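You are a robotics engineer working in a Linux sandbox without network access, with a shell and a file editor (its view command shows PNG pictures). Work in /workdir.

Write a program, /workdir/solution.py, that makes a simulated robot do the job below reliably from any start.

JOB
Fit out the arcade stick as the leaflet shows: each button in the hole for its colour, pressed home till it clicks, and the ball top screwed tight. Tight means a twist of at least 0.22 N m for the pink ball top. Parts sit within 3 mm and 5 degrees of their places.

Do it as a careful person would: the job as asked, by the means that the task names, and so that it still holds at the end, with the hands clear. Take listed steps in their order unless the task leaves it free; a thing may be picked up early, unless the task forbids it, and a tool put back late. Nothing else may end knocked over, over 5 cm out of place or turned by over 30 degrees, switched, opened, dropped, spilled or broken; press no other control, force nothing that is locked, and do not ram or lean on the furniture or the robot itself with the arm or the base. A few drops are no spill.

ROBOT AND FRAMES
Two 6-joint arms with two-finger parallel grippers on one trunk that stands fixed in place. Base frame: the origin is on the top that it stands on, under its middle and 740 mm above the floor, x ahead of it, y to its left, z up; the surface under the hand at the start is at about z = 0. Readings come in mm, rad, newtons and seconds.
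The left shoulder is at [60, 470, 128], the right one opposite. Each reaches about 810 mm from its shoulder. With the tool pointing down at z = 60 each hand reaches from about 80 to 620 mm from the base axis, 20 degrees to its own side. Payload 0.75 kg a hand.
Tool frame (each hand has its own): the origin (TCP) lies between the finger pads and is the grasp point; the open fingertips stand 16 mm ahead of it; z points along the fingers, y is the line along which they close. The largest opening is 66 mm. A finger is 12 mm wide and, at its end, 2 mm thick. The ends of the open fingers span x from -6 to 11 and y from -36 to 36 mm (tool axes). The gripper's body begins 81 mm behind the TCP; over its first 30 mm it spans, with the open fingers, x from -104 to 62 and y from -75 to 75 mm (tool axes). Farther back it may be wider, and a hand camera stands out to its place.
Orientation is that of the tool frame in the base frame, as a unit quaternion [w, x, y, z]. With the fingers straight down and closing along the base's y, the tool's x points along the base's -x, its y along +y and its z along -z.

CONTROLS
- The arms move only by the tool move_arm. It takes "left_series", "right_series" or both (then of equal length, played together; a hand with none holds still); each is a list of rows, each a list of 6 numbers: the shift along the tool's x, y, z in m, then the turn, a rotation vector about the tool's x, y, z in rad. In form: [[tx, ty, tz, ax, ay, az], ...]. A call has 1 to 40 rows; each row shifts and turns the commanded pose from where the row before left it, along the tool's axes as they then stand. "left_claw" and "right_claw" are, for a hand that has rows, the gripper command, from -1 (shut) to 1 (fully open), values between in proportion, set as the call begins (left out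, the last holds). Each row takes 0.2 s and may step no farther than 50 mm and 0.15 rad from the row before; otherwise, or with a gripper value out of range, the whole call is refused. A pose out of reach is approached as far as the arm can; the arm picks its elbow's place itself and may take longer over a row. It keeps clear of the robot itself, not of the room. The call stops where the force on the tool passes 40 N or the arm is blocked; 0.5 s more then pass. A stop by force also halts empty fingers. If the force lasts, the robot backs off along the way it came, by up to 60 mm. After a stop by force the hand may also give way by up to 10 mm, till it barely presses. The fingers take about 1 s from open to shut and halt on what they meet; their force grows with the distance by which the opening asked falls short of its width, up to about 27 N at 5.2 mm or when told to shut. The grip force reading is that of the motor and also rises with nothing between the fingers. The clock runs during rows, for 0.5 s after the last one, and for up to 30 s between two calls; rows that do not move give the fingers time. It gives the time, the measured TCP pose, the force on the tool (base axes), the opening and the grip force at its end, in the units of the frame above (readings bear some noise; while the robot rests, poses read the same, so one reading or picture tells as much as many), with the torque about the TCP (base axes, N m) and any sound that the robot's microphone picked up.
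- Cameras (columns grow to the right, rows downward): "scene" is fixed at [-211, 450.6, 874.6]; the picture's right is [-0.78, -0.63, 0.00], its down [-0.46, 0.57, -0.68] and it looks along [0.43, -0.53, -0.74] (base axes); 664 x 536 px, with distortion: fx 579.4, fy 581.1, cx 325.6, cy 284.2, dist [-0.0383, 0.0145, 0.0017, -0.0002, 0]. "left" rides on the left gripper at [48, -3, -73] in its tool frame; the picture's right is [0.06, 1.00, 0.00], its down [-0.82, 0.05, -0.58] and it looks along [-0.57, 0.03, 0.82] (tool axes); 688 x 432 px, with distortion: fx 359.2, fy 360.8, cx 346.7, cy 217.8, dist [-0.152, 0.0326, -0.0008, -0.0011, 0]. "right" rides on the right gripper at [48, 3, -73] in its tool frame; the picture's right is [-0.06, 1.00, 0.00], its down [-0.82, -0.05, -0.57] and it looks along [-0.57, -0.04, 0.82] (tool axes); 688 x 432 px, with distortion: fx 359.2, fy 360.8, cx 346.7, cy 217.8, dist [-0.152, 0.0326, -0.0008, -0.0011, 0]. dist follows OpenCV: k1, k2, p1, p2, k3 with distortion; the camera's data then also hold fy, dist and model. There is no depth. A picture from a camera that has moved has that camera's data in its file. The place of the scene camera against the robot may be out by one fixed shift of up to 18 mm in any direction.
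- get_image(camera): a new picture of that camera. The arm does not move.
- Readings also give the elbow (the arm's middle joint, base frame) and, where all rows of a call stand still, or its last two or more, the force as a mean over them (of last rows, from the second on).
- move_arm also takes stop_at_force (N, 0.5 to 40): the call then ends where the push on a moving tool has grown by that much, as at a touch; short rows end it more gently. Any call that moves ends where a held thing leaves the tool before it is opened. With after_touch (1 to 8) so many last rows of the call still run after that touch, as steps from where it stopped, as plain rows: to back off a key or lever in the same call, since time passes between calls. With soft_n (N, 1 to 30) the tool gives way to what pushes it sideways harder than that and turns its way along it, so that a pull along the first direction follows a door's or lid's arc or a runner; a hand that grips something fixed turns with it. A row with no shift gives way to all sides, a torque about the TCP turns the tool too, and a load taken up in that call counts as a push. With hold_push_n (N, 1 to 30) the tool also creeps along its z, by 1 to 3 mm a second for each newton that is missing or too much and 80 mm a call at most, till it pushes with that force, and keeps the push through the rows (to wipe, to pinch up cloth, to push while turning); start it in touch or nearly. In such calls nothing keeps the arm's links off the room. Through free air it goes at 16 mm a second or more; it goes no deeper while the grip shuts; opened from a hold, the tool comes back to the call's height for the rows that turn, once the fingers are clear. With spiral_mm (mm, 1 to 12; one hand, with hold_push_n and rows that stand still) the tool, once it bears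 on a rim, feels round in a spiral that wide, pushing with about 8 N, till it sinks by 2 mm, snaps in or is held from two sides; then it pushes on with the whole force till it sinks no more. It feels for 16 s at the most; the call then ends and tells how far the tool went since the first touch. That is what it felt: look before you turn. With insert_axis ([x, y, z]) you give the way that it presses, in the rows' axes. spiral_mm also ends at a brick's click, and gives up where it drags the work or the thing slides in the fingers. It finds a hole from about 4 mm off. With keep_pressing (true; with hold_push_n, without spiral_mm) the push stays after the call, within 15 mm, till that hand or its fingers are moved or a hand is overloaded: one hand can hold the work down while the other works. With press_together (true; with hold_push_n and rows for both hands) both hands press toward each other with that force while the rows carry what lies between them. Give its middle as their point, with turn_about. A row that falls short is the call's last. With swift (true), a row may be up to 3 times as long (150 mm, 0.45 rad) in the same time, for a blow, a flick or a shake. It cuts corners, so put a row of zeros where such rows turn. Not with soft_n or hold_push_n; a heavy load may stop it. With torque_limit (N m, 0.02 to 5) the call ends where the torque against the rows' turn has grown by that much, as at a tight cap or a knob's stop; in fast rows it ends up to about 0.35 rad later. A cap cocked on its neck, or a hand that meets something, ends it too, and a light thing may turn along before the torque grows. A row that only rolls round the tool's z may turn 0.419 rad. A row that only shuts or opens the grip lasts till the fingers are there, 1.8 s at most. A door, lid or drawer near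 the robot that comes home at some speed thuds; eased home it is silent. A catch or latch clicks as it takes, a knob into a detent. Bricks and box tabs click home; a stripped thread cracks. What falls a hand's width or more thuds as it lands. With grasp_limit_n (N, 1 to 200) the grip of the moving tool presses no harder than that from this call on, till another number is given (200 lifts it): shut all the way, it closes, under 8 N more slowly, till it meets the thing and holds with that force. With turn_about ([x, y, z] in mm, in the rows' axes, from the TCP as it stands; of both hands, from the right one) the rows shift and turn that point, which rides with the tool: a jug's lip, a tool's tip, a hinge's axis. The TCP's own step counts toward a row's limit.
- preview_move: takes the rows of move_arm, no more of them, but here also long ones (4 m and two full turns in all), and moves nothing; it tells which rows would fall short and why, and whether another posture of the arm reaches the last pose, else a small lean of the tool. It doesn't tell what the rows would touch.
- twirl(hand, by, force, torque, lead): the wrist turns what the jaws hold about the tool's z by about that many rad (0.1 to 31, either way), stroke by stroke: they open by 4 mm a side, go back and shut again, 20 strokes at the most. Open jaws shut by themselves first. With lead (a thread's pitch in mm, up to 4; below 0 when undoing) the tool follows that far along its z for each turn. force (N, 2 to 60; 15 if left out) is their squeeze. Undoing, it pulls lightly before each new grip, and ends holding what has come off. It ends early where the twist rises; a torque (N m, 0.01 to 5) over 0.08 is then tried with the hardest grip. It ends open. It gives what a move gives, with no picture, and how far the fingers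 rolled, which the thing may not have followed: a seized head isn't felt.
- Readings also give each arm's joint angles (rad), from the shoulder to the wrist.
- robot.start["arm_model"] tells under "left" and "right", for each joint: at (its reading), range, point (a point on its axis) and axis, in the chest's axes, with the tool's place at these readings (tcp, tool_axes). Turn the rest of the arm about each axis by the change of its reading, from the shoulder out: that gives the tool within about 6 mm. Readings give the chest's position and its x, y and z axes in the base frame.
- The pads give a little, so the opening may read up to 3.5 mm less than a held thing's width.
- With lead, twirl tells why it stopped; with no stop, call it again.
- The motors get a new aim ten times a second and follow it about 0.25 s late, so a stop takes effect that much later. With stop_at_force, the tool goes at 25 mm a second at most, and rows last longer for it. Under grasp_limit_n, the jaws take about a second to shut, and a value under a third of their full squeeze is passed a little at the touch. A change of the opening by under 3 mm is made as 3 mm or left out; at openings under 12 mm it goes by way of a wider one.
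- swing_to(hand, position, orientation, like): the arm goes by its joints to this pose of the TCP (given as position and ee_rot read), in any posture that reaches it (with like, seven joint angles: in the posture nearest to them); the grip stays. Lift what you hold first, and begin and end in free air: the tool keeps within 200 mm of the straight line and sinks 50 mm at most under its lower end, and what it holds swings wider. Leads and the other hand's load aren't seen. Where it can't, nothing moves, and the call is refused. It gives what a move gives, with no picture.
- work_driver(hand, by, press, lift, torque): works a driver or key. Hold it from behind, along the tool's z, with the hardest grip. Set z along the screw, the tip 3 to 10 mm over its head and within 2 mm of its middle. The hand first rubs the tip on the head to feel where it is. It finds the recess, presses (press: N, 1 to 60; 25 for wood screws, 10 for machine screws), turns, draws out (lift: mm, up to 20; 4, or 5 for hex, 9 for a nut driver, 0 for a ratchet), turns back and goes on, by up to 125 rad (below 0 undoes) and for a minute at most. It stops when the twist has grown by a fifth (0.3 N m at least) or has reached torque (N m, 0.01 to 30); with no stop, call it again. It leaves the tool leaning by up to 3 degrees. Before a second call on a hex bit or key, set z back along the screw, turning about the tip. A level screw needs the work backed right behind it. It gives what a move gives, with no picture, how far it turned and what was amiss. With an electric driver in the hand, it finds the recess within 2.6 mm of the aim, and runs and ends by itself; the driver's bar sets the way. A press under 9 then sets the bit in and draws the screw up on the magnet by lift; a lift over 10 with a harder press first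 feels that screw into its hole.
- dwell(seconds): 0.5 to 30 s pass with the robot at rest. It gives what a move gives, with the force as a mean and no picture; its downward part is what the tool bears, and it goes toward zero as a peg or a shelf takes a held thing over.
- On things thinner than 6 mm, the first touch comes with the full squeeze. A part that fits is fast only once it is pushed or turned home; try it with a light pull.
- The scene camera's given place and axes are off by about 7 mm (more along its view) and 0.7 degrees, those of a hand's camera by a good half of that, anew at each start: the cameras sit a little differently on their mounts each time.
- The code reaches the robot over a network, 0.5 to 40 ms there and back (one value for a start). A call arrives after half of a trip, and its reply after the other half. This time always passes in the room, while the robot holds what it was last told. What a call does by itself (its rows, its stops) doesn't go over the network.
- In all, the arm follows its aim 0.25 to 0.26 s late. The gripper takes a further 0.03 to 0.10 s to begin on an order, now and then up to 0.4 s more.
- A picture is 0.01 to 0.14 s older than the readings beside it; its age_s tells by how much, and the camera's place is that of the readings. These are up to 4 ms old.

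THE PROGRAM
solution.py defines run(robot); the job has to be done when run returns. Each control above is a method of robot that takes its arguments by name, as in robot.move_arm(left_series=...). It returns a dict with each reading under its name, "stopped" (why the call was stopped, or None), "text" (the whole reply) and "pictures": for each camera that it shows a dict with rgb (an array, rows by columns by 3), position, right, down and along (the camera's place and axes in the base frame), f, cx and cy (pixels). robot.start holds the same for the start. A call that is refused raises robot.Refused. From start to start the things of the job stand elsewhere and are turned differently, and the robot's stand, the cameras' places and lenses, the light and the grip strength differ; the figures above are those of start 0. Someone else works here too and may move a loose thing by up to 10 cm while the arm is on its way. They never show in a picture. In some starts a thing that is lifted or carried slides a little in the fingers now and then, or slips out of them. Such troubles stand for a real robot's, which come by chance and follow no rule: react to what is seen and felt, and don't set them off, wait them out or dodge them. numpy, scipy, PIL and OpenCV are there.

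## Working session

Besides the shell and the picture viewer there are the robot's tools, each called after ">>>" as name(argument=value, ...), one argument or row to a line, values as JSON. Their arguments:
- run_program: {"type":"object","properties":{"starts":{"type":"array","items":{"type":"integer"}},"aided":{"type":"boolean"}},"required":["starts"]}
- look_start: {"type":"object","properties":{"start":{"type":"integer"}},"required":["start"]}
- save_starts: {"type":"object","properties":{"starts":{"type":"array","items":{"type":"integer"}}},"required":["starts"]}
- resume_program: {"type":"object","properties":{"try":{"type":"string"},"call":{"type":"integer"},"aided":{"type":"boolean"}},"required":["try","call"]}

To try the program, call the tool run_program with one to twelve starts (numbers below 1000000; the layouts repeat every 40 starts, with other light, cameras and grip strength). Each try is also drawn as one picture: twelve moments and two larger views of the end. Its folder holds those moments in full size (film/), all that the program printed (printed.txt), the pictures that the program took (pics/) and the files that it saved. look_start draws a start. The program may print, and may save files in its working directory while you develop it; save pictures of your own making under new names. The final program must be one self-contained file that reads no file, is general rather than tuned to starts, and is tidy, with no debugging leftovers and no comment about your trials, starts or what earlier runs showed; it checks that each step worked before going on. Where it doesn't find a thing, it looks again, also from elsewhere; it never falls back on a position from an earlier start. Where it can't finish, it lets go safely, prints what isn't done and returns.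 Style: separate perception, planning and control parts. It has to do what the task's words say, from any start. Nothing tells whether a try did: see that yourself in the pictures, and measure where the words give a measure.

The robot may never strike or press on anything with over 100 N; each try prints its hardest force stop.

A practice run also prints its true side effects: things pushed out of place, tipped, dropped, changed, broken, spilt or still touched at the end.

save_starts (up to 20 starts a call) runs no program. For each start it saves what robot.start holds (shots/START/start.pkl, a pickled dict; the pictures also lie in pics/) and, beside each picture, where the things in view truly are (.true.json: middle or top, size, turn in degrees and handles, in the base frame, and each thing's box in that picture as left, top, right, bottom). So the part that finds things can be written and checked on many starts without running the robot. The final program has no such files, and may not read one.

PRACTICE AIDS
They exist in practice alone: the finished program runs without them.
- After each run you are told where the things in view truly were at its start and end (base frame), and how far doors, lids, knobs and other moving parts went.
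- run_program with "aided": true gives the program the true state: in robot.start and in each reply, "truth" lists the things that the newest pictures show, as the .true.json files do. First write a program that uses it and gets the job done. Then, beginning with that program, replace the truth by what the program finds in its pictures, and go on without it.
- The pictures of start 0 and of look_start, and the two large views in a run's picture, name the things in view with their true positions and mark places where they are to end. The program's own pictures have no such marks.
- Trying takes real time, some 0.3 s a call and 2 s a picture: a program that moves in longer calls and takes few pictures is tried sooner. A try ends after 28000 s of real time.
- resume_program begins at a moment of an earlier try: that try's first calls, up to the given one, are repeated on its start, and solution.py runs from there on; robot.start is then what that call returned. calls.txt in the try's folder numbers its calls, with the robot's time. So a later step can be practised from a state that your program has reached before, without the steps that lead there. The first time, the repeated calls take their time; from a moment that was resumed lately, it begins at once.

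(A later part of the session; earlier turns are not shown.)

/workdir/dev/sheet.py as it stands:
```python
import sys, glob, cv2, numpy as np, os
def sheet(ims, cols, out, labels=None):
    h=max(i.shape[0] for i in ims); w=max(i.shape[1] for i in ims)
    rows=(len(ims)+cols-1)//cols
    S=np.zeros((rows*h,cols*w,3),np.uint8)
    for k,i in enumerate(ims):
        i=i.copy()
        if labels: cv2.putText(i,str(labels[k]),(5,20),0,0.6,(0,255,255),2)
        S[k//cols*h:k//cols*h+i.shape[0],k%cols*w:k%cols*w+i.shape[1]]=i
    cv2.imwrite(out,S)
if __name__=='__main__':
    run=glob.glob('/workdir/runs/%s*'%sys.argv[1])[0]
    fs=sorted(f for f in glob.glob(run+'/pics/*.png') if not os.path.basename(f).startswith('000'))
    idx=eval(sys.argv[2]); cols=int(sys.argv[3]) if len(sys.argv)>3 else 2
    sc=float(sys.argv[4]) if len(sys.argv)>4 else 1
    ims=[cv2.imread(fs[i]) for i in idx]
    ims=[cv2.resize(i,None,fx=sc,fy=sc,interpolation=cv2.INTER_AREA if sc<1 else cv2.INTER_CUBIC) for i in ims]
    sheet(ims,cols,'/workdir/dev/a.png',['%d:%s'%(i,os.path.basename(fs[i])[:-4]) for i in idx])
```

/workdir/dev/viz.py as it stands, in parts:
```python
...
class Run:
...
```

```bash
cd /workdir; for s in 2 1; do echo == $s; grep -E "ROUTE|sunk|Trying" runs/019_start$s/printed.txt | cut -c1-170; for m in twist search1 search2; do grep -E "^T .* $m " runs/019_start$s/printed.txt | cut -c1-165; done; sed -n '/^way/,$p' runs/019_start$s/printed.txt | grep -v regrip | head -24 | cut -c1-210; done
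```

```text
== 2
[15 38s] ROUTE shaft sleeve None left 0.0 None
[27 62s] sunk [ 0.1  -0.02 -4.99] tilt 0.4 in hand [ 1.45  0.11 25.19] [ 0.57 -0.74] q 0.89 (115, 124) [ 3.2 -7.2  0.6]
[182 340s] sunk [-0.28  0.2  -4.  ] tilt 0.3 in hand [-0.12  0.11 23.3 ] [-0.1   0.28] q 1.00 (171, 182) [-1.7  5.2  3. ]
T 0 48 twist hover [-1.58 -0.    3.14] | enc [-3.54 -0.5   0.23] Fz 1.9 | seen [-2.91 -0.83 -0.03] [-4.6 -0.5] inhand [ 3.22  0.04 12.75] [-6. -1.] q0.96
T 3 63 twist hover [-0.1   0.27  4.04] | enc [-0.11  0.21 -3.1 ] Fz -1.0 | seen [ 0.07 -0.02 -3.05] [-0.3 -0.2] inhand [ 3.27  0.11 13.09] [-8.5 -0.9] q0.78
T 6 78 twist hover [0.3  0.   4.21] | enc [-0.22 -0.7  -5.66] Fz -1.0 | seen [-0.32 -1.02 -5.56] [0.1 0.5] inhand [ 3.5   0.09 13.08] [-9.2 -0.7] q0.79
T 9 93 twist hover [-1.08 -0.61  4.39] | enc [-3.   -0.62 -0.53] Fz 2.6 | seen [-3.14 -0.86 -0.29] [0.4 0.5] inhand [ 3.61  0.11 13.14] [-9.5 -0.9] q1.00
T 12 108 twist hover [-0.64  0.18  4.01] | enc [-2.1   0.52 -0.61] Fz 0.3 | seen [-2.15  0.18 -0.49] [-1.6  0.3] inhand [ 3.89  0.11 13.04] [-11.1  -1. ] q0.93
T 15 123 twist hover [-0.31  0.51  3.53] | enc [-0.66  1.   -5.06] Fz -1.3 | seen [-0.68  0.69 -5.14] [0.4 0.2] inhand [ 4.28  0.05 12.87] [-12.7  -1.3] q0.84
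T 18 138 twist hover [ 0.41 -0.43  2.84] | enc [ 0.64 -0.98 -4.83] Fz -0.7 | seen [ 0.65 -1.1  -4.63] [-0.3  0.2] inhand [ 4.51  0.11 12.9 ] [-13.2  -0.9] q0.83
T 21 153 twist hover [-0.78  0.47  2.99] | enc [-1.6   0.5  -0.09] Fz 1.1 | seen [-1.67  0.32 -0.1 ] [ 0.4 -0.1] inhand [ 4.86  0.1  12.84] [-14.2  -1.2] q0.89
T 1 53 search1 hover [-1.14 -0.77  3.89] | enc [-2.4   0.19  0.07] Fz 0.2 | seen [-2.49 -0.37  0.05] [0.1 0.9] inhand [ 3.16  0.07 12.92] [-6.9 -0.5] q0.96
T 4 68 search1 hover [-0.44 -0.17  3.83] | enc [-1.63 -0.01  0.1 ] Fz 1.7 | seen [-1.46 -0.3   0.09] [-0.7  0.6] inhand [ 3.44  0.08 12.74] [-9.7 -0.6] q0.96
T 7 83 search1 hover [-0.15  0.3   3.81] | enc [ 0.57  0.33 -4.02] Fz 0.0 | seen [ 0.49  0.15 -4.08] [-0.1 -0.9] inhand [ 3.61  0.12 13.01] [-9.4 -1.2] q0.79
T 10 98 search1 hover [-0.27 -0.18  3.4 ] | enc [-0.58 -0.29 -4.82] Fz 0.2 | seen [-0.67 -0.8  -4.68] [-0.2 -0.4] inhand [ 3.77  0.11 13.06] [-9.5 -0.9] q0.78
T 13 113 search1 hover [-0.9   0.19  2.07] | enc [-2.02  0.17 -0.35] Fz 1.3 | seen [-1.79 -0.08 -0.27] [-0.3 -0.1] inhand [ 3.99  0.12 13.01] [-12.  -1.] q0.90
T 16 128 search1 hover [0.47 0.27 3.1 ] | enc [ 0.75  0.23 -4.93] Fz -0.5 | seen [ 0.54  0.15 -4.97] [-0.1  0.3] inhand [ 4.27  0.13 13.04] [-12.6  -1.2] q0.81
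T 19 143 search1 hover [0.66 0.07 2.97] | enc [-0.78 -0.   -0.31] Fz 2.4 | seen [-0.91 -0.33 -0.29] [ 0.4 -0.2] inhand [ 4.62  0.12 12.97] [-13.6  -1. ] q0.79
T 22 158 search1 hover [0.08 0.3  3.06] | enc [ 0.26 -0.01 -6.15] Fz -0.4 | seen [ 0.44 -0.27 -6.  ] [ 0.3 -0.1] inhand [ 4.91  0.12 12.98] [-14.   -1.2] q0.83
T 2 58 search2 hover [-1.14 -0.52  4.02] | enc [-0.61  0.22 -4.25] Fz -0.7 | seen [-0.57 -0.48 -4.1 ] [-1.4  0.3] inhand [ 3.22  0.12 13.16] [-8.1 -0.4] q0.85
T 5 73 search2 hover [-0.58  0.04  4.5 ] | enc [ 0.63  0.09 -4.02] Fz -0.8 | seen [ 0.57 -0.34 -4.13] [ 0.5 -0.2] inhand [ 3.39  0.06 13.13] [-9.2 -1. ] q0.82
T 8 88 search2 hover [0.55 0.01 3.67] | enc [ 1.05  0.34 -4.97] Fz -0.7 | seen [ 1.02 -0.03 -5.06] [0.  0.5] inhand [ 3.58  0.07 13.15] [-9.  -1.1] q0.78
T 11 103 search2 hover [ 0.32 -0.25  3.53] | enc [ 1.11 -0.67 -5.87] Fz -1.3 | seen [ 0.93 -0.88 -5.72] [ 0.5 -0.6] inhand [ 3.69  0.11 13.11] [-9.  -1.1] q0.76
T 14 118 search2 hover [-0.55 -0.16  3.43] | enc [ 0.16  0.07 -5.9 ] Fz -0.4 | seen [ 0.33 -0.59 -5.58] [-1.7 -0.4] inhand [ 4.26  0.07 12.54] [-13.1  -1.4] q0.82
T 17 133 search2 hover [-0.3  -0.76  3.56] | enc [-1.19 -0.32 -0.54] Fz 0.8 | seen [-1.18 -0.58 -0.34] [-0.   0.1] inhand [ 4.39  0.12 12.95] [-13.   -1.1] q0.90
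T 20 148 search2 hover [-0.04 -0.77  3.57] | enc [ 0.64 -0.68 -5.99] Fz -0.4 | seen [ 0.8  -1.23 -5.6 ] [-0.6 -0.5] inhand [ 4.84  0.06 12.63] [-14.1  -1. ] q0.80
T 23 163 search2 hover [-0.49  0.14  3.85] | enc [ 0.53 -0.69 -6.24] Fz -1.4 | seen [ 0.74 -1.14 -6.31] [-0.2 -0.1] inhand [ 5.09  0.08 12.97] [-13.9  -1.2] q0.75
way -1.0 sense -1.0
[184 343s] stroke roll 2.386 Tz 0.02 F [-1.   3.6  4.3] gap 33.4 gf 10.0 at [-0.74 -0.31 30.19] 
   truth pink ball top [273.0, 20.0, 101.0] in case [-105.84   23.09   47.  ] [85.0, 117.0] tilt 0 yaw 101.0
[190 352s] stroke roll 2.379 Tz 0.03 F [0.4 0.2 1. ] gap 32.1 gf 8.1 at [-0.75 -0.28 23.41] 
[195 361s] stroke roll 2.384 Tz 0.06 F [ 0.6  0.  -0.8] gap 31.9 gf 8.3 at [-0.74  0.26 22.42] 
[200 370s] stroke roll 2.383 Tz 0.06 F [ 1.2 -3.   2.6] gap 31.6 gf 8.2 at [-0.45 -0.24 20.65] 
   truth pink ball top [273.0, 20.0, 99.0] in case [-105.84   23.09   45.  ] [82.0, 115.0] tilt 0 yaw 7.0
[206 380s] stroke roll 2.395 Tz 0.06 F [-1.8  4.9  0. ] gap 31.3 gf 8.6 at [-1.12 -0.94 19.27] 
[211 389s] stroke roll 2.382 Tz -0.01 F [ 0.5  0.2 -0.2] gap 31.6 gf 8.3 at [-0.64 -0.2  18.97] 
[216 398s] stroke roll 2.384 Tz 0.05 F [-1.2  3.4 -0.6] gap 31.6 gf 8.1 at [-1.11 -0.62 18.07] 
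   truth pink ball top [273.0, 20.0, 97.0] in case [-105.84   23.09   43.  ] [80.0, 113.0] tilt 0 yaw -90.0
[222 407s] stroke roll 2.384 Tz 0.06 F [ 2.3 -4.3  4.3] gap 31.1 gf 7.9 at [-0.81 -0.58 15.96] 
[227 416s]    << stopped in row 10 (left hand): the torque grew by the amount asked; the commanded pose is now the measured one
[227 416s] stroke roll 1.234 Tz -0.10 F [-0.1  1.6  0.4] gap 31.3 gf 8.7 at [-1.38  0.48 15.55] stopped in row 10 (left hand): the torque grew by the amount asked; the commanded pose is 
   truth pink ball top [273.0, 20.0, 95.0] in case [-105.84   23.09   41.  ] [79.0, 112.0] tilt 0 yaw -144.0
[230 419s] open roll -0.992 Tz -0.02 F [ 0.1  0.4 -0.3] gap 43.2 gf 0.1 at [-1.4   0.19 15.35] 
[231 420s] shut roll -1.005 Tz 0.03 F [-1.7  2.3  0.6] gap 30.9 gf 29.2 at [-0.99  0.39 15.42] 
[232 421s] step roll -1.002 Tz 0.18 F [-1.7  3.   0.1] gap 30.9 gf 28.9 at [-1.13  0.32 15.45] 
[233 422s] step roll -0.986 Tz 0.27 F [-1.1  2.2  0.1] gap 30.9 gf 29.4 at [-1.11  0.32 15.35] 
[234 422s] step roll -0.967 Tz 0.29 F [-1.3  3.2  0.3] gap 30.9 gf 29.3 at [-1.09  0.33 15.35] 
[235 423s] step roll -0.948 Tz 0.35 F [-0.2  2.4 -0.4] gap 30.9 gf 28.9 at [-1.06  0.28 15.37] 
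[236 424s] step roll -0.926 Tz 0.33 F [-0.1  2.1  0.1] gap 30.9 gf 28.8 at [-1.09  0.28 15.37] 
[237 425s] step roll -0.907 Tz 0.36 F [-0.6  1.   0.1] gap 30.9 gf 28.8 at [-1.06  0.23 15.39] 
[238 425s] step roll -0.887 Tz 0.38 F [-1.3  2.5 -0.8] gap 30.8 gf 28.9 at [-1.04  0.23 15.39] 
== 1
[19 44s] ROUTE shaft sleeve None left 0.0 None
[30 65s] sunk [-0.03  0.22 -4.44] tilt 3.4 in hand [ 2.89 -0.   26.03] [-3.03 -0.07] q 0.90 (151, 162) [-5.3 11.6 -2.2]
[180 340s] sunk [-0.33  0.24 -3.66] tilt 0.6 in hand [ 0.49  0.09 22.9 ] [-0.34  0.12] q 1.00 (219, 229) [  4.4 -14.    0. ]
T 0 47 twist hover [0.51 0.91 2.06] | enc [-0.09  0.23 -0.99] Fz 2.4 | seen [ 0.43  0.88 -0.39] [0.3 0.6] inhand [ 2.92 -0.02 13.33] [-0.9  1.5] q0.93
T 3 62 twist hover [0.33 0.57 3.26] | enc [ 1.13 -0.21 -5.25] Fz -0.9 | seen [ 0.99  0.73 -4.73] [ 2.8 -5.1] inhand [ 2.9   0.26 12.62] [-0.2 -2.9] q0.82
T 6 77 twist hover [-0.12  0.3   2.99] | enc [-0.08  0.29 -3.99] Fz -2.3 | seen [ 0.11  0.71 -3.92] [-0.7 -0.5] inhand [ 3.   -0.12 12.78] [2.9 2.4] q0.87
T 9 92 twist hover [0.44 0.19 1.33] | enc [ 0.23  0.46 -3.81] Fz -1.8 | seen [ 0.76  0.97 -4.36] [ 0.5 -0.2] inhand [ 2.83 -0.03 13.08] [3.1 3. ] q0.87
T 12 107 twist hover [0.68 0.6  3.32] | enc [ 0.29  0.4  -4.26] Fz -1.4 | seen [ 0.45  1.25 -3.96] [ 2.6 -5.2] inhand [ 2.69  0.17 12.64] [ 4.6 -2.2] q0.76
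T 15 122 twist hover [0.05 0.7  5.58] | enc [ 0.48  0.77 -5.06] Fz -1.3 | seen [ 0.74  1.04 -5.27] [ 0.3 -0.3] inhand [ 2.81 -0.07 12.93] [2.  2.9] q0.87
T 18 137 twist hover [0.95 1.05 3.03] | enc [ 0.92  0.26 -4.54] Fz -1.8 | seen [ 0.83  0.28 -4.57] [ 0.4 -0. ] inhand [ 2.79 -0.07 12.93] [1.4 2.8] q0.88
T 21 152 twist hover [ 1.52 -0.02  0.28] | enc [ 0.87 -0.47  0.03] Fz 0.0 | seen [ 1.12 -0.24  0.05] [ 1.9 -2.5] inhand [ 2.59  0.05 12.82] [3.3 0.6] q0.90
T 1 52 search1 hover [0.54 1.8  3.04] | enc [ 0.07  2.7  -0.23] Fz 1.4 | seen [0.17 3.23 0.07] [-0.3  0.4] inhand [ 3.04 -0.04 13.05] [-1.6  2.2] q0.91
T 4 67 search1 hover [1.07 0.89 0.85] | enc [ 0.55 -0.2  -2.11] Fz 0.4 | seen [ 0.97  0.1  -1.98] [6.4 7.2] inhand [ 2.84 -0.12 12.74] [6.2 4.6] q0.86
T 7 82 search1 hover [0.02 0.16 4.18] | enc [-0.21 -0.72 -4.39] Fz -0.8 | seen [ 0.3  -0.08 -4.18] [-0.2  0.3] inhand [ 2.97 -0.11 12.8 ] [2.8 2.9] q0.86
T 10 97 search1 hover [-0.39  0.17  2.14] | enc [-0.86  0.7  -4.59] Fz -0.6 | seen [-0.86  1.2  -4.37] [ 1.6 -5.7] inhand [ 2.74  0.05 12.85] [ 5.  -2.1] q0.83
T 13 112 search1 hover [-0.13  0.82  4.29] | enc [-0.71  0.02 -1.38] Fz 2.7 | seen [-0.02  0.17 -1.51] [-2.5  4.5] inhand [ 2.85 -0.08 12.77] [1.8 2.8] q1.00
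T 16 127 search1 hover [ 0.66 -0.37  4.09] | enc [ 1.01 -1.07 -4.78] Fz -2.3 | seen [ 1.45 -0.78 -4.81] [-0.  -0.1] inhand [ 2.82 -0.09 12.89] [2. 3.] q0.91
T 19 142 search1 hover [0.97 0.24 2.47] | enc [ 0.12 -0.28 -4.45] Fz -2.1 | seen [ 0.12  0.22 -4.02] [ 2.9 -4.7] inhand [ 2.59  0.16 12.6 ] [ 4.4 -1.9] q0.81
T 22 157 search1 hover [0.4  0.11 3.67] | enc [-0.09 -0.19 -4.12] Fz -2.8 | seen [ 0.38  0.1  -3.98] [-1.5  1.9] inhand [ 2.77 -0.1  12.8 ] [1.6 2.9] q0.86
T 2 57 search2 hover [-0.47  1.21  3.66] | enc [-2.53  1.74 -0.07] Fz 3.7 | seen [-2.14  2.39  0.13] [-0.9 -0.4] inhand [ 3.19 -0.09 12.97] [-3.1  2.1] q0.94
T 5 72 search2 hover [0.03 0.5  4.16] | enc [-0.6   0.04 -3.76] Fz -1.4 | seen [-0.32  0.28 -3.59] [-2.2 -2.1] inhand [ 2.92 -0.08 13.04] [3.7 2.8] q0.96
T 8 87 search2 hover [0.83 0.52 2.48] | enc [ 0.72  0.26 -4.72] Fz -1.3 | seen [ 0.89  0.67 -4.63] [-0.7 -0.1] inhand [ 2.99 -0.07 12.73] [2.1 2.9] q0.84
T 11 102 search2 hover [0.01 0.09 4.09] | enc [-0.09  0.38 -1.6 ] Fz 1.2 | seen [ 0.25  0.8  -1.58] [-2.9  4.1] inhand [ 2.86 -0.07 12.86] [1.8 2.7] q1.00
T 14 117 search2 hover [0.57 0.74 3.92] | enc [ 0.91  0.02 -4.2 ] Fz -2.5 | seen [ 1.45  0.61 -4.28] [ 0.5 -0.4] inhand [ 2.83 -0.06 12.91] [1.9 2.9] q0.90
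T 17 132 search2 hover [0.99 0.76 3.02] | enc [ 0.87  0.4  -4.76] Fz -2.1 | seen [ 1.06  0.76 -4.57] [-0.6 -0.3] inhand [ 2.82 -0.07 12.87] [1.3 2.7] q0.87
T 20 147 search2 hover [-0.14  0.1   2.34] | enc [ 0.13 -1.15 -2.79] Fz -2.6 | seen [ 0.66 -1.03 -2.68] [-2.8  4. ] inhand [ 2.73 -0.08 13.05] [1.4 2.7] q0.91
T 23 162 search2 hover [-0.18  0.35  3.83] | enc [-0.9   0.87 -5.28] Fz -2.1 | seen [-0.79  1.34 -5.35] [ 2.4 -3.7] inhand [ 2.59  0.06 12.84] [ 3.9 -0.7] q0.79
way -1.0 sense -1.0
[182 343s] stroke roll 2.400 Tz 0.05 F [  3.4 -10.8  -3.3] gap 33.4 gf 10.6 at [ 0.69 -0.09 31.18] 
   truth pink ball top [252.0, -31.0, 101.0] in case [-82.36  -6.16  47.  ] [85.0, 118.0] tilt 0 yaw 96.0
[188 352s] stroke roll 2.389 Tz 0.03 F [ 3.3 -9.2  2.4] gap 33.5 gf 10.3 at [ 1.    0.1  33.78] 
[193 362s] stroke roll 2.381 Tz 0.03 F [-1.4  3.5 -0.3] gap 33.1 gf 9.2 at [ 0.4   0.09 35.59] 
[198 371s] stroke roll 2.380 Tz 0.02 F [ 3.  -7.2  0.1] gap 32.7 gf 7.8 at [ 1.57  1.42 36.36] 
   truth pink ball top [252.0, -31.0, 99.0] in case [-82.36  -6.16  45.  ] [83.0, 116.0] tilt 0 yaw -3.0
[204 380s] stroke roll 2.381 Tz 0.06 F [-0.3  0.2 -0.2] gap 32.7 gf 8.5 at [ 1.65  0.96 37.76] 
[209 389s] stroke roll 2.384 Tz 0.07 F [ 0.8 -4.3 -0.9] gap 32.5 gf 10.6 at [ 1.14  1.24 38.86] 
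[214 398s] stroke roll 2.383 Tz 0.02 F [ 1.1 -1.1 -0.3] gap 32.5 gf 10.2 at [ 0.53  0.52 37.25] 
   truth pink ball top [252.0, -31.0, 97.0] in case [-82.36  -6.16  43.  ] [80.0, 113.0] tilt 0 yaw -95.0
[220 407s] stroke roll 2.388 Tz 0.04 F [ 0.5 -1.   0.1] gap 31.7 gf 9.7 at [ 0.95  0.59 38.86] 
[225 416s] stroke roll 2.378 Tz 0.08 F [0.4 2.2 3.1] gap 30.3 gf 8.7 at [ 1.47  2.15 40.16] 
[230 425s]    << stopped in row 5 (left hand): the held thing left the tool; the commanded pose is now the measured one
[230 425s] stroke roll -0.625 Tz -0.01 F [-0.9  1.8 -0.2] gap 0.0 gf 11.4 at [  5.17 -17.63  39.1 ] stopped in row 5 (left hand): the held thing left the tool; the commanded pose is now the 
   truth pink ball top [253.0, -31.0, 95.0] in case [-82.4   -5.16  41.  ] [79.0, 112.0] tilt 0 yaw 101.0
[233 427s] open roll -0.978 Tz 0.00 F [ 0.5 -1.1  1.1] gap 43.5 gf 0.1 at [  4.79 -18.78  39.22] 
[234 428s] shut roll -0.988 Tz -0.01 F [-0.6 -0.1 -0.3] gap 0.0 gf 17.6 at [  5.05 -19.47  39.39] 
[235 429s] step roll -0.975 Tz 0.03 F [ 2.2 -6.9  1.9] gap 0.0 gf 17.0 at [  5.57 -18.18  39.21] 
[236 430s] step roll -0.956 Tz 0.00 F [ 1.7 -5.   2.2] gap 0.0 gf 16.8 at [  5.26 -18.41  38.51] 
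[237 431s] step roll -0.937 Tz 0.03 F [-0.9  2.3 -0.6] gap 0.0 gf 17.4 at [  5.34 -18.56  38.5 ] 
[238 432s] step roll -0.914 Tz 0.03 F [-2.7  4.2 -1.5] gap 0.0 gf 17.4 at [  5.22 -18.18  38.51] 
[239 432s] step roll -0.891 Tz 0.04 F [ 0.1  2.4 -0.7] gap 0.0 gf 17.3 at [  5.2  -18.34  38.6 ] 
[240 433s] step roll -0.875 Tz 0.02 F [ 0.7 -4.9  1.5] gap 0.0 gf 17.1 at [  5.35 -18.41  38.6 ] 
```

```bash
cd /workdir; python3 - <<'E'
import sys; sys.path.insert(0,'dev')
from viz import *
for r,a,b in (('019_start2',180,201),('019_start1',178,199)):
    R=Run(r); ch=R.chains['left']
    for n in range(a,b):
        c=R.calls[n-1]; t=c[2]
        if c[0]!='move_arm': continue
        rows=c[1]['left_series']; q=np.array(t['left_joint angles'])[ch.used]
        print(n,len(rows),np.round(np.sum(rows,0)*[1000,1000,1000,1,1,1],2),{k:round(v,2) for k,v in c[1].items() if k!='left_series'},t['left_position'],(q*1000).round().astype(int),t['left_contact_force'],t['left_finger_gap'],extra if 0 else '')
    print(R.calls[a+3][2]['text'][-300:])
E
```

```text
181 14 [ 1.3  -0.6   7.   -0.01  0.    0.  ] {} [268.3, 10.5, 107.6] [1168  518 1229  -59 1353    7] [-1.7, 5.2, 3.0] 32.9 
183 1 [0.  0.  0.  0.  0.  0.1] {} [268.4, 10.5, 107.6] [1168  518 1227  -59 1353  -98] [-1.5, 2.2, 4.9] 32.9 
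184 6 [0.  0.  0.  0.  0.  2.3] {'torque_limit': 0.15, 'grasp_limit_n': 10} [268.2, 10.5, 106.8] [ 1168   520  1227   -59  1353 -2386] [-1.0, 3.6, 4.3] 33.4 
186 1 [0 0 0 0 0 0] {'left_claw': 0.3} [268.5, 10.1, 106.2] [ 1168   522  1227   -59  1351 -2403] [0.3, -0.3, 2.6] 43.4 
187 12 [ 0.   0.   0.   0.   0.  -4.8] {} [267.8, 10.3, 102.0] [1169  529 1229  -58 1351 2389] [-0.6, 3.2, 0.5] 43.4 
188 1 [0.  0.  0.7 0.  0.  0. ] {'left_claw': -1.0} [268.5, 10.5, 101.3] [1168  529 1230  -59 1347 2396] [1.4, -2.0, 1.9] 32.5 
189 1 [0 0 0 0 0 0] {'left_claw': -1.0} [268.6, 10.5, 101.3] [1168  529 1230  -59 1347 2396] [1.6, -1.4, 2.4] 32.5 
190 12 [0.  0.  0.  0.  0.  4.8] {'torque_limit': 0.15, 'grasp_limit_n': 10} [268.2, 10.3, 100.0] [ 1169   531  1232   -61  1346 -2381] [0.4, 0.2, 1.0] 32.1 
191 1 [0 0 0 0 0 0] {'left_claw': 0.3} [267.4, 10.5, 100.1] [ 1169   531  1232   -58  1347 -2395] [-1.4, 2.6, -0.1] 43.2 
192 12 [ 0.    0.    0.    0.    0.   -4.79] {} [267.8, 10.2, 99.7] [1169  532 1232  -58 1346 2384] [0.7, 2.3, 0.7] 43.2 
193 1 [0.  0.  0.7 0.  0.  0. ] {'left_claw': -1.0} [268.3, 10.3, 99.7] [1168  532 1232  -58 1344 2393] [-1.2, 4.3, 0.3] 32.0 
194 1 [0 0 0 0 0 0] {'left_claw': -1.0} [268.3, 10.3, 99.7] [1168  532 1230  -58 1346 2393] [-1.2, 4.7, -0.6] 31.9 
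195 12 [0.   0.   0.   0.   0.   4.79] {'torque_limit': 0.15, 'grasp_limit_n': 10} [268.8, 10.3, 99.0] [ 1168   534  1232   -59  1344 -2384] [0.6, 0.0, -0.8] 31.9 
196 1 [0 0 0 0 0 0] {'left_claw': 0.3} [267.7, 10.9, 98.7] [ 1168   534  1232   -56  1347 -2395] [-1.9, 5.2, -0.8] 42.8 
197 12 [ 0.   0.   0.   0.   0.  -4.8] {} [267.6, 11.9, 97.7] [1168  534 1234  -58 1349 2384] [-0.9, 2.1, 0.9] 42.8 
198 1 [0.  0.  0.7 0.  0.  0. ] {'left_claw': -1.0} [268.5, 10.9, 97.7] [1168  534 1234  -59 1344 2395] [1.0, -0.1, 3.0] 31.5 
199 1 [0 0 0 0 0 0] {'left_claw': -1.0} [268.5, 10.9, 97.7] [1168  534 1234  -59 1344 2395] [0.9, 0.7, 1.4] 31.5 
200 12 [0.  0.  0.  0.  0.  4.8] {'torque_limit': 0.15, 'grasp_limit_n': 10} [268.3, 10.0, 97.2] [ 1168   536  1234   -59  1340 -2384] [1.2, -3.0, 2.6] 31.6 
gap: 66.0
right_grasp_force: 0.0
right_joint angles: [0.166, -0.466, 0.0, 1.995, 0.007, 1.614, 0.105]
right_elbow: [-21.1, -484.0, 422.8]
left joints allow a turn about the tool's z of: [0.524, -5.411]
chest position: [0.0, -0.0, 128.0]
chest axes: [[1.0, 0.0, 0.0], [0.0, 1.0, 0.0], [0.0, 0.0, 1.0]]
179 15 [  1.3    0.   -18.8    0.    -0.05   0.  ] {} [248.3, -33.0, 111.0] [1203  660  970   26 1480  -16] [4.4, -14.0, 0.0] 33.1 
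181 1 [0.  0.  0.  0.  0.  0.1] {} [248.3, -33.1, 111.4] [1203  660  970   26 1480 -113] [1.2, -4.5, -2.3] 33.1 
182 6 [0.   0.   0.   0.   0.   2.29] {'torque_limit': 0.15, 'grasp_limit_n': 10} [247.7, -32.6, 111.0] [ 1203   658   974    28  1478 -2400] [3.4, -10.8, -3.3] 33.4 
184 1 [0 0 0 0 0 0] {'left_claw': 0.3} [247.8, -32.4, 111.8] [ 1203   658   974    26  1478 -2405] [-0.3, 1.3, -3.7] 43.4 
185 12 [ 0.    0.    0.    0.    0.   -4.81] {} [247.6, -32.9, 112.8] [1203  656  972   28 1477 2386] [0.9, -3.7, -1.5] 43.4 
186 1 [0.  0.  0.7 0.  0.  0. ] {'left_claw': -1.0} [248.0, -32.8, 113.3] [1203  654  972   26 1477 2400] [-0.6, 2.6, -4.9] 33.5 
187 1 [0 0 0 0 0 0] {'left_claw': -1.0} [248.0, -32.8, 113.3] [1203  654  972   26 1478 2400] [0.0, 2.4, -3.3] 33.5 
188 12 [0.  0.  0.  0.  0.  4.8] {'torque_limit': 0.15, 'grasp_limit_n': 10} [247.8, -32.8, 113.6] [ 1203   653   974    26  1477 -2388] [3.3, -9.2, 2.4] 33.5 
189 1 [0 0 0 0 0 0] {'left_claw': 0.3} [247.8, -32.7, 113.9] [ 1203   653   974    26  1478 -2396] [-0.4, 2.3, -3.5] 43.5 
190 12 [ 0.   0.   0.   0.   0.  -4.8] {} [247.4, -32.7, 114.3] [1203  651  974   30 1478 2382] [2.0, -4.8, -1.7] 43.5 
191 1 [0.  0.  0.7 0.  0.  0. ] {'left_claw': -1.0} [248.2, -32.4, 115.0] [1203  651  974   28 1478 2395] [1.9, -4.7, -0.4] 33.6 
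192 1 [0 0 0 0 0 0] {'left_claw': -1.0} [248.2, -32.4, 115.0] [1203  651  974   28 1478 2395] [2.1, -5.1, 0.0] 33.6 
193 12 [0.  0.  0.  0.  0.  4.8] {'torque_limit': 0.15, 'grasp_limit_n': 10} [247.8, -32.2, 115.4] [ 1203   649   976    26  1478 -2382] [-1.4, 3.5, -0.3] 33.1 
194 1 [0 0 0 0 0 0] {'left_claw': 0.3} [247.9, -32.5, 116.0] [ 1203   649   974    26  1478 -2395] [-1.9, 3.5, -3.4] 43.1 
195 12 [ 0.   0.   0.   0.   0.  -4.8] {} [247.6, -33.6, 116.5] [1203  648  974   30 1473 2384] [0.9, -0.9, -0.7] 43.1 
196 1 [0.  0.  0.7 0.  0.  0. ] {'left_claw': -1.0} [247.4, -33.7, 116.6] [1203  648  974   30 1473 2393] [4.3, -8.6, 4.2] 32.7 
197 1 [0 0 0 0 0 0] {'left_claw': -1.0} [247.4, -33.7, 116.7] [1203  648  974   30 1473 2393] [4.1, -7.6, 3.9] 32.7 
198 12 [0.   0.   0.   0.   0.   4.79] {'torque_limit': 0.15, 'grasp_limit_n': 10} [249.0, -33.2, 116.2] [ 1203   648   976    26  1471 -2381] [3.0, -7.2, 0.1] 32.7 
_gap: 66.0
right_grasp_force: 0.1
right_joint angles: [0.171, -0.464, 0.0, 2.007, -0.024, 1.6, 0.145]
right_elbow: [-20.0, -484.0, 423.2]
left joints allow a turn about the tool's z of: [0.524, -5.411]
chest position: [-0.0, 0.0, 127.9]
chest axes: [[1.0, 0.0, 0.0], [0.0, 1.0, 0.0], [0.0, 0.0, 1.0]]
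```

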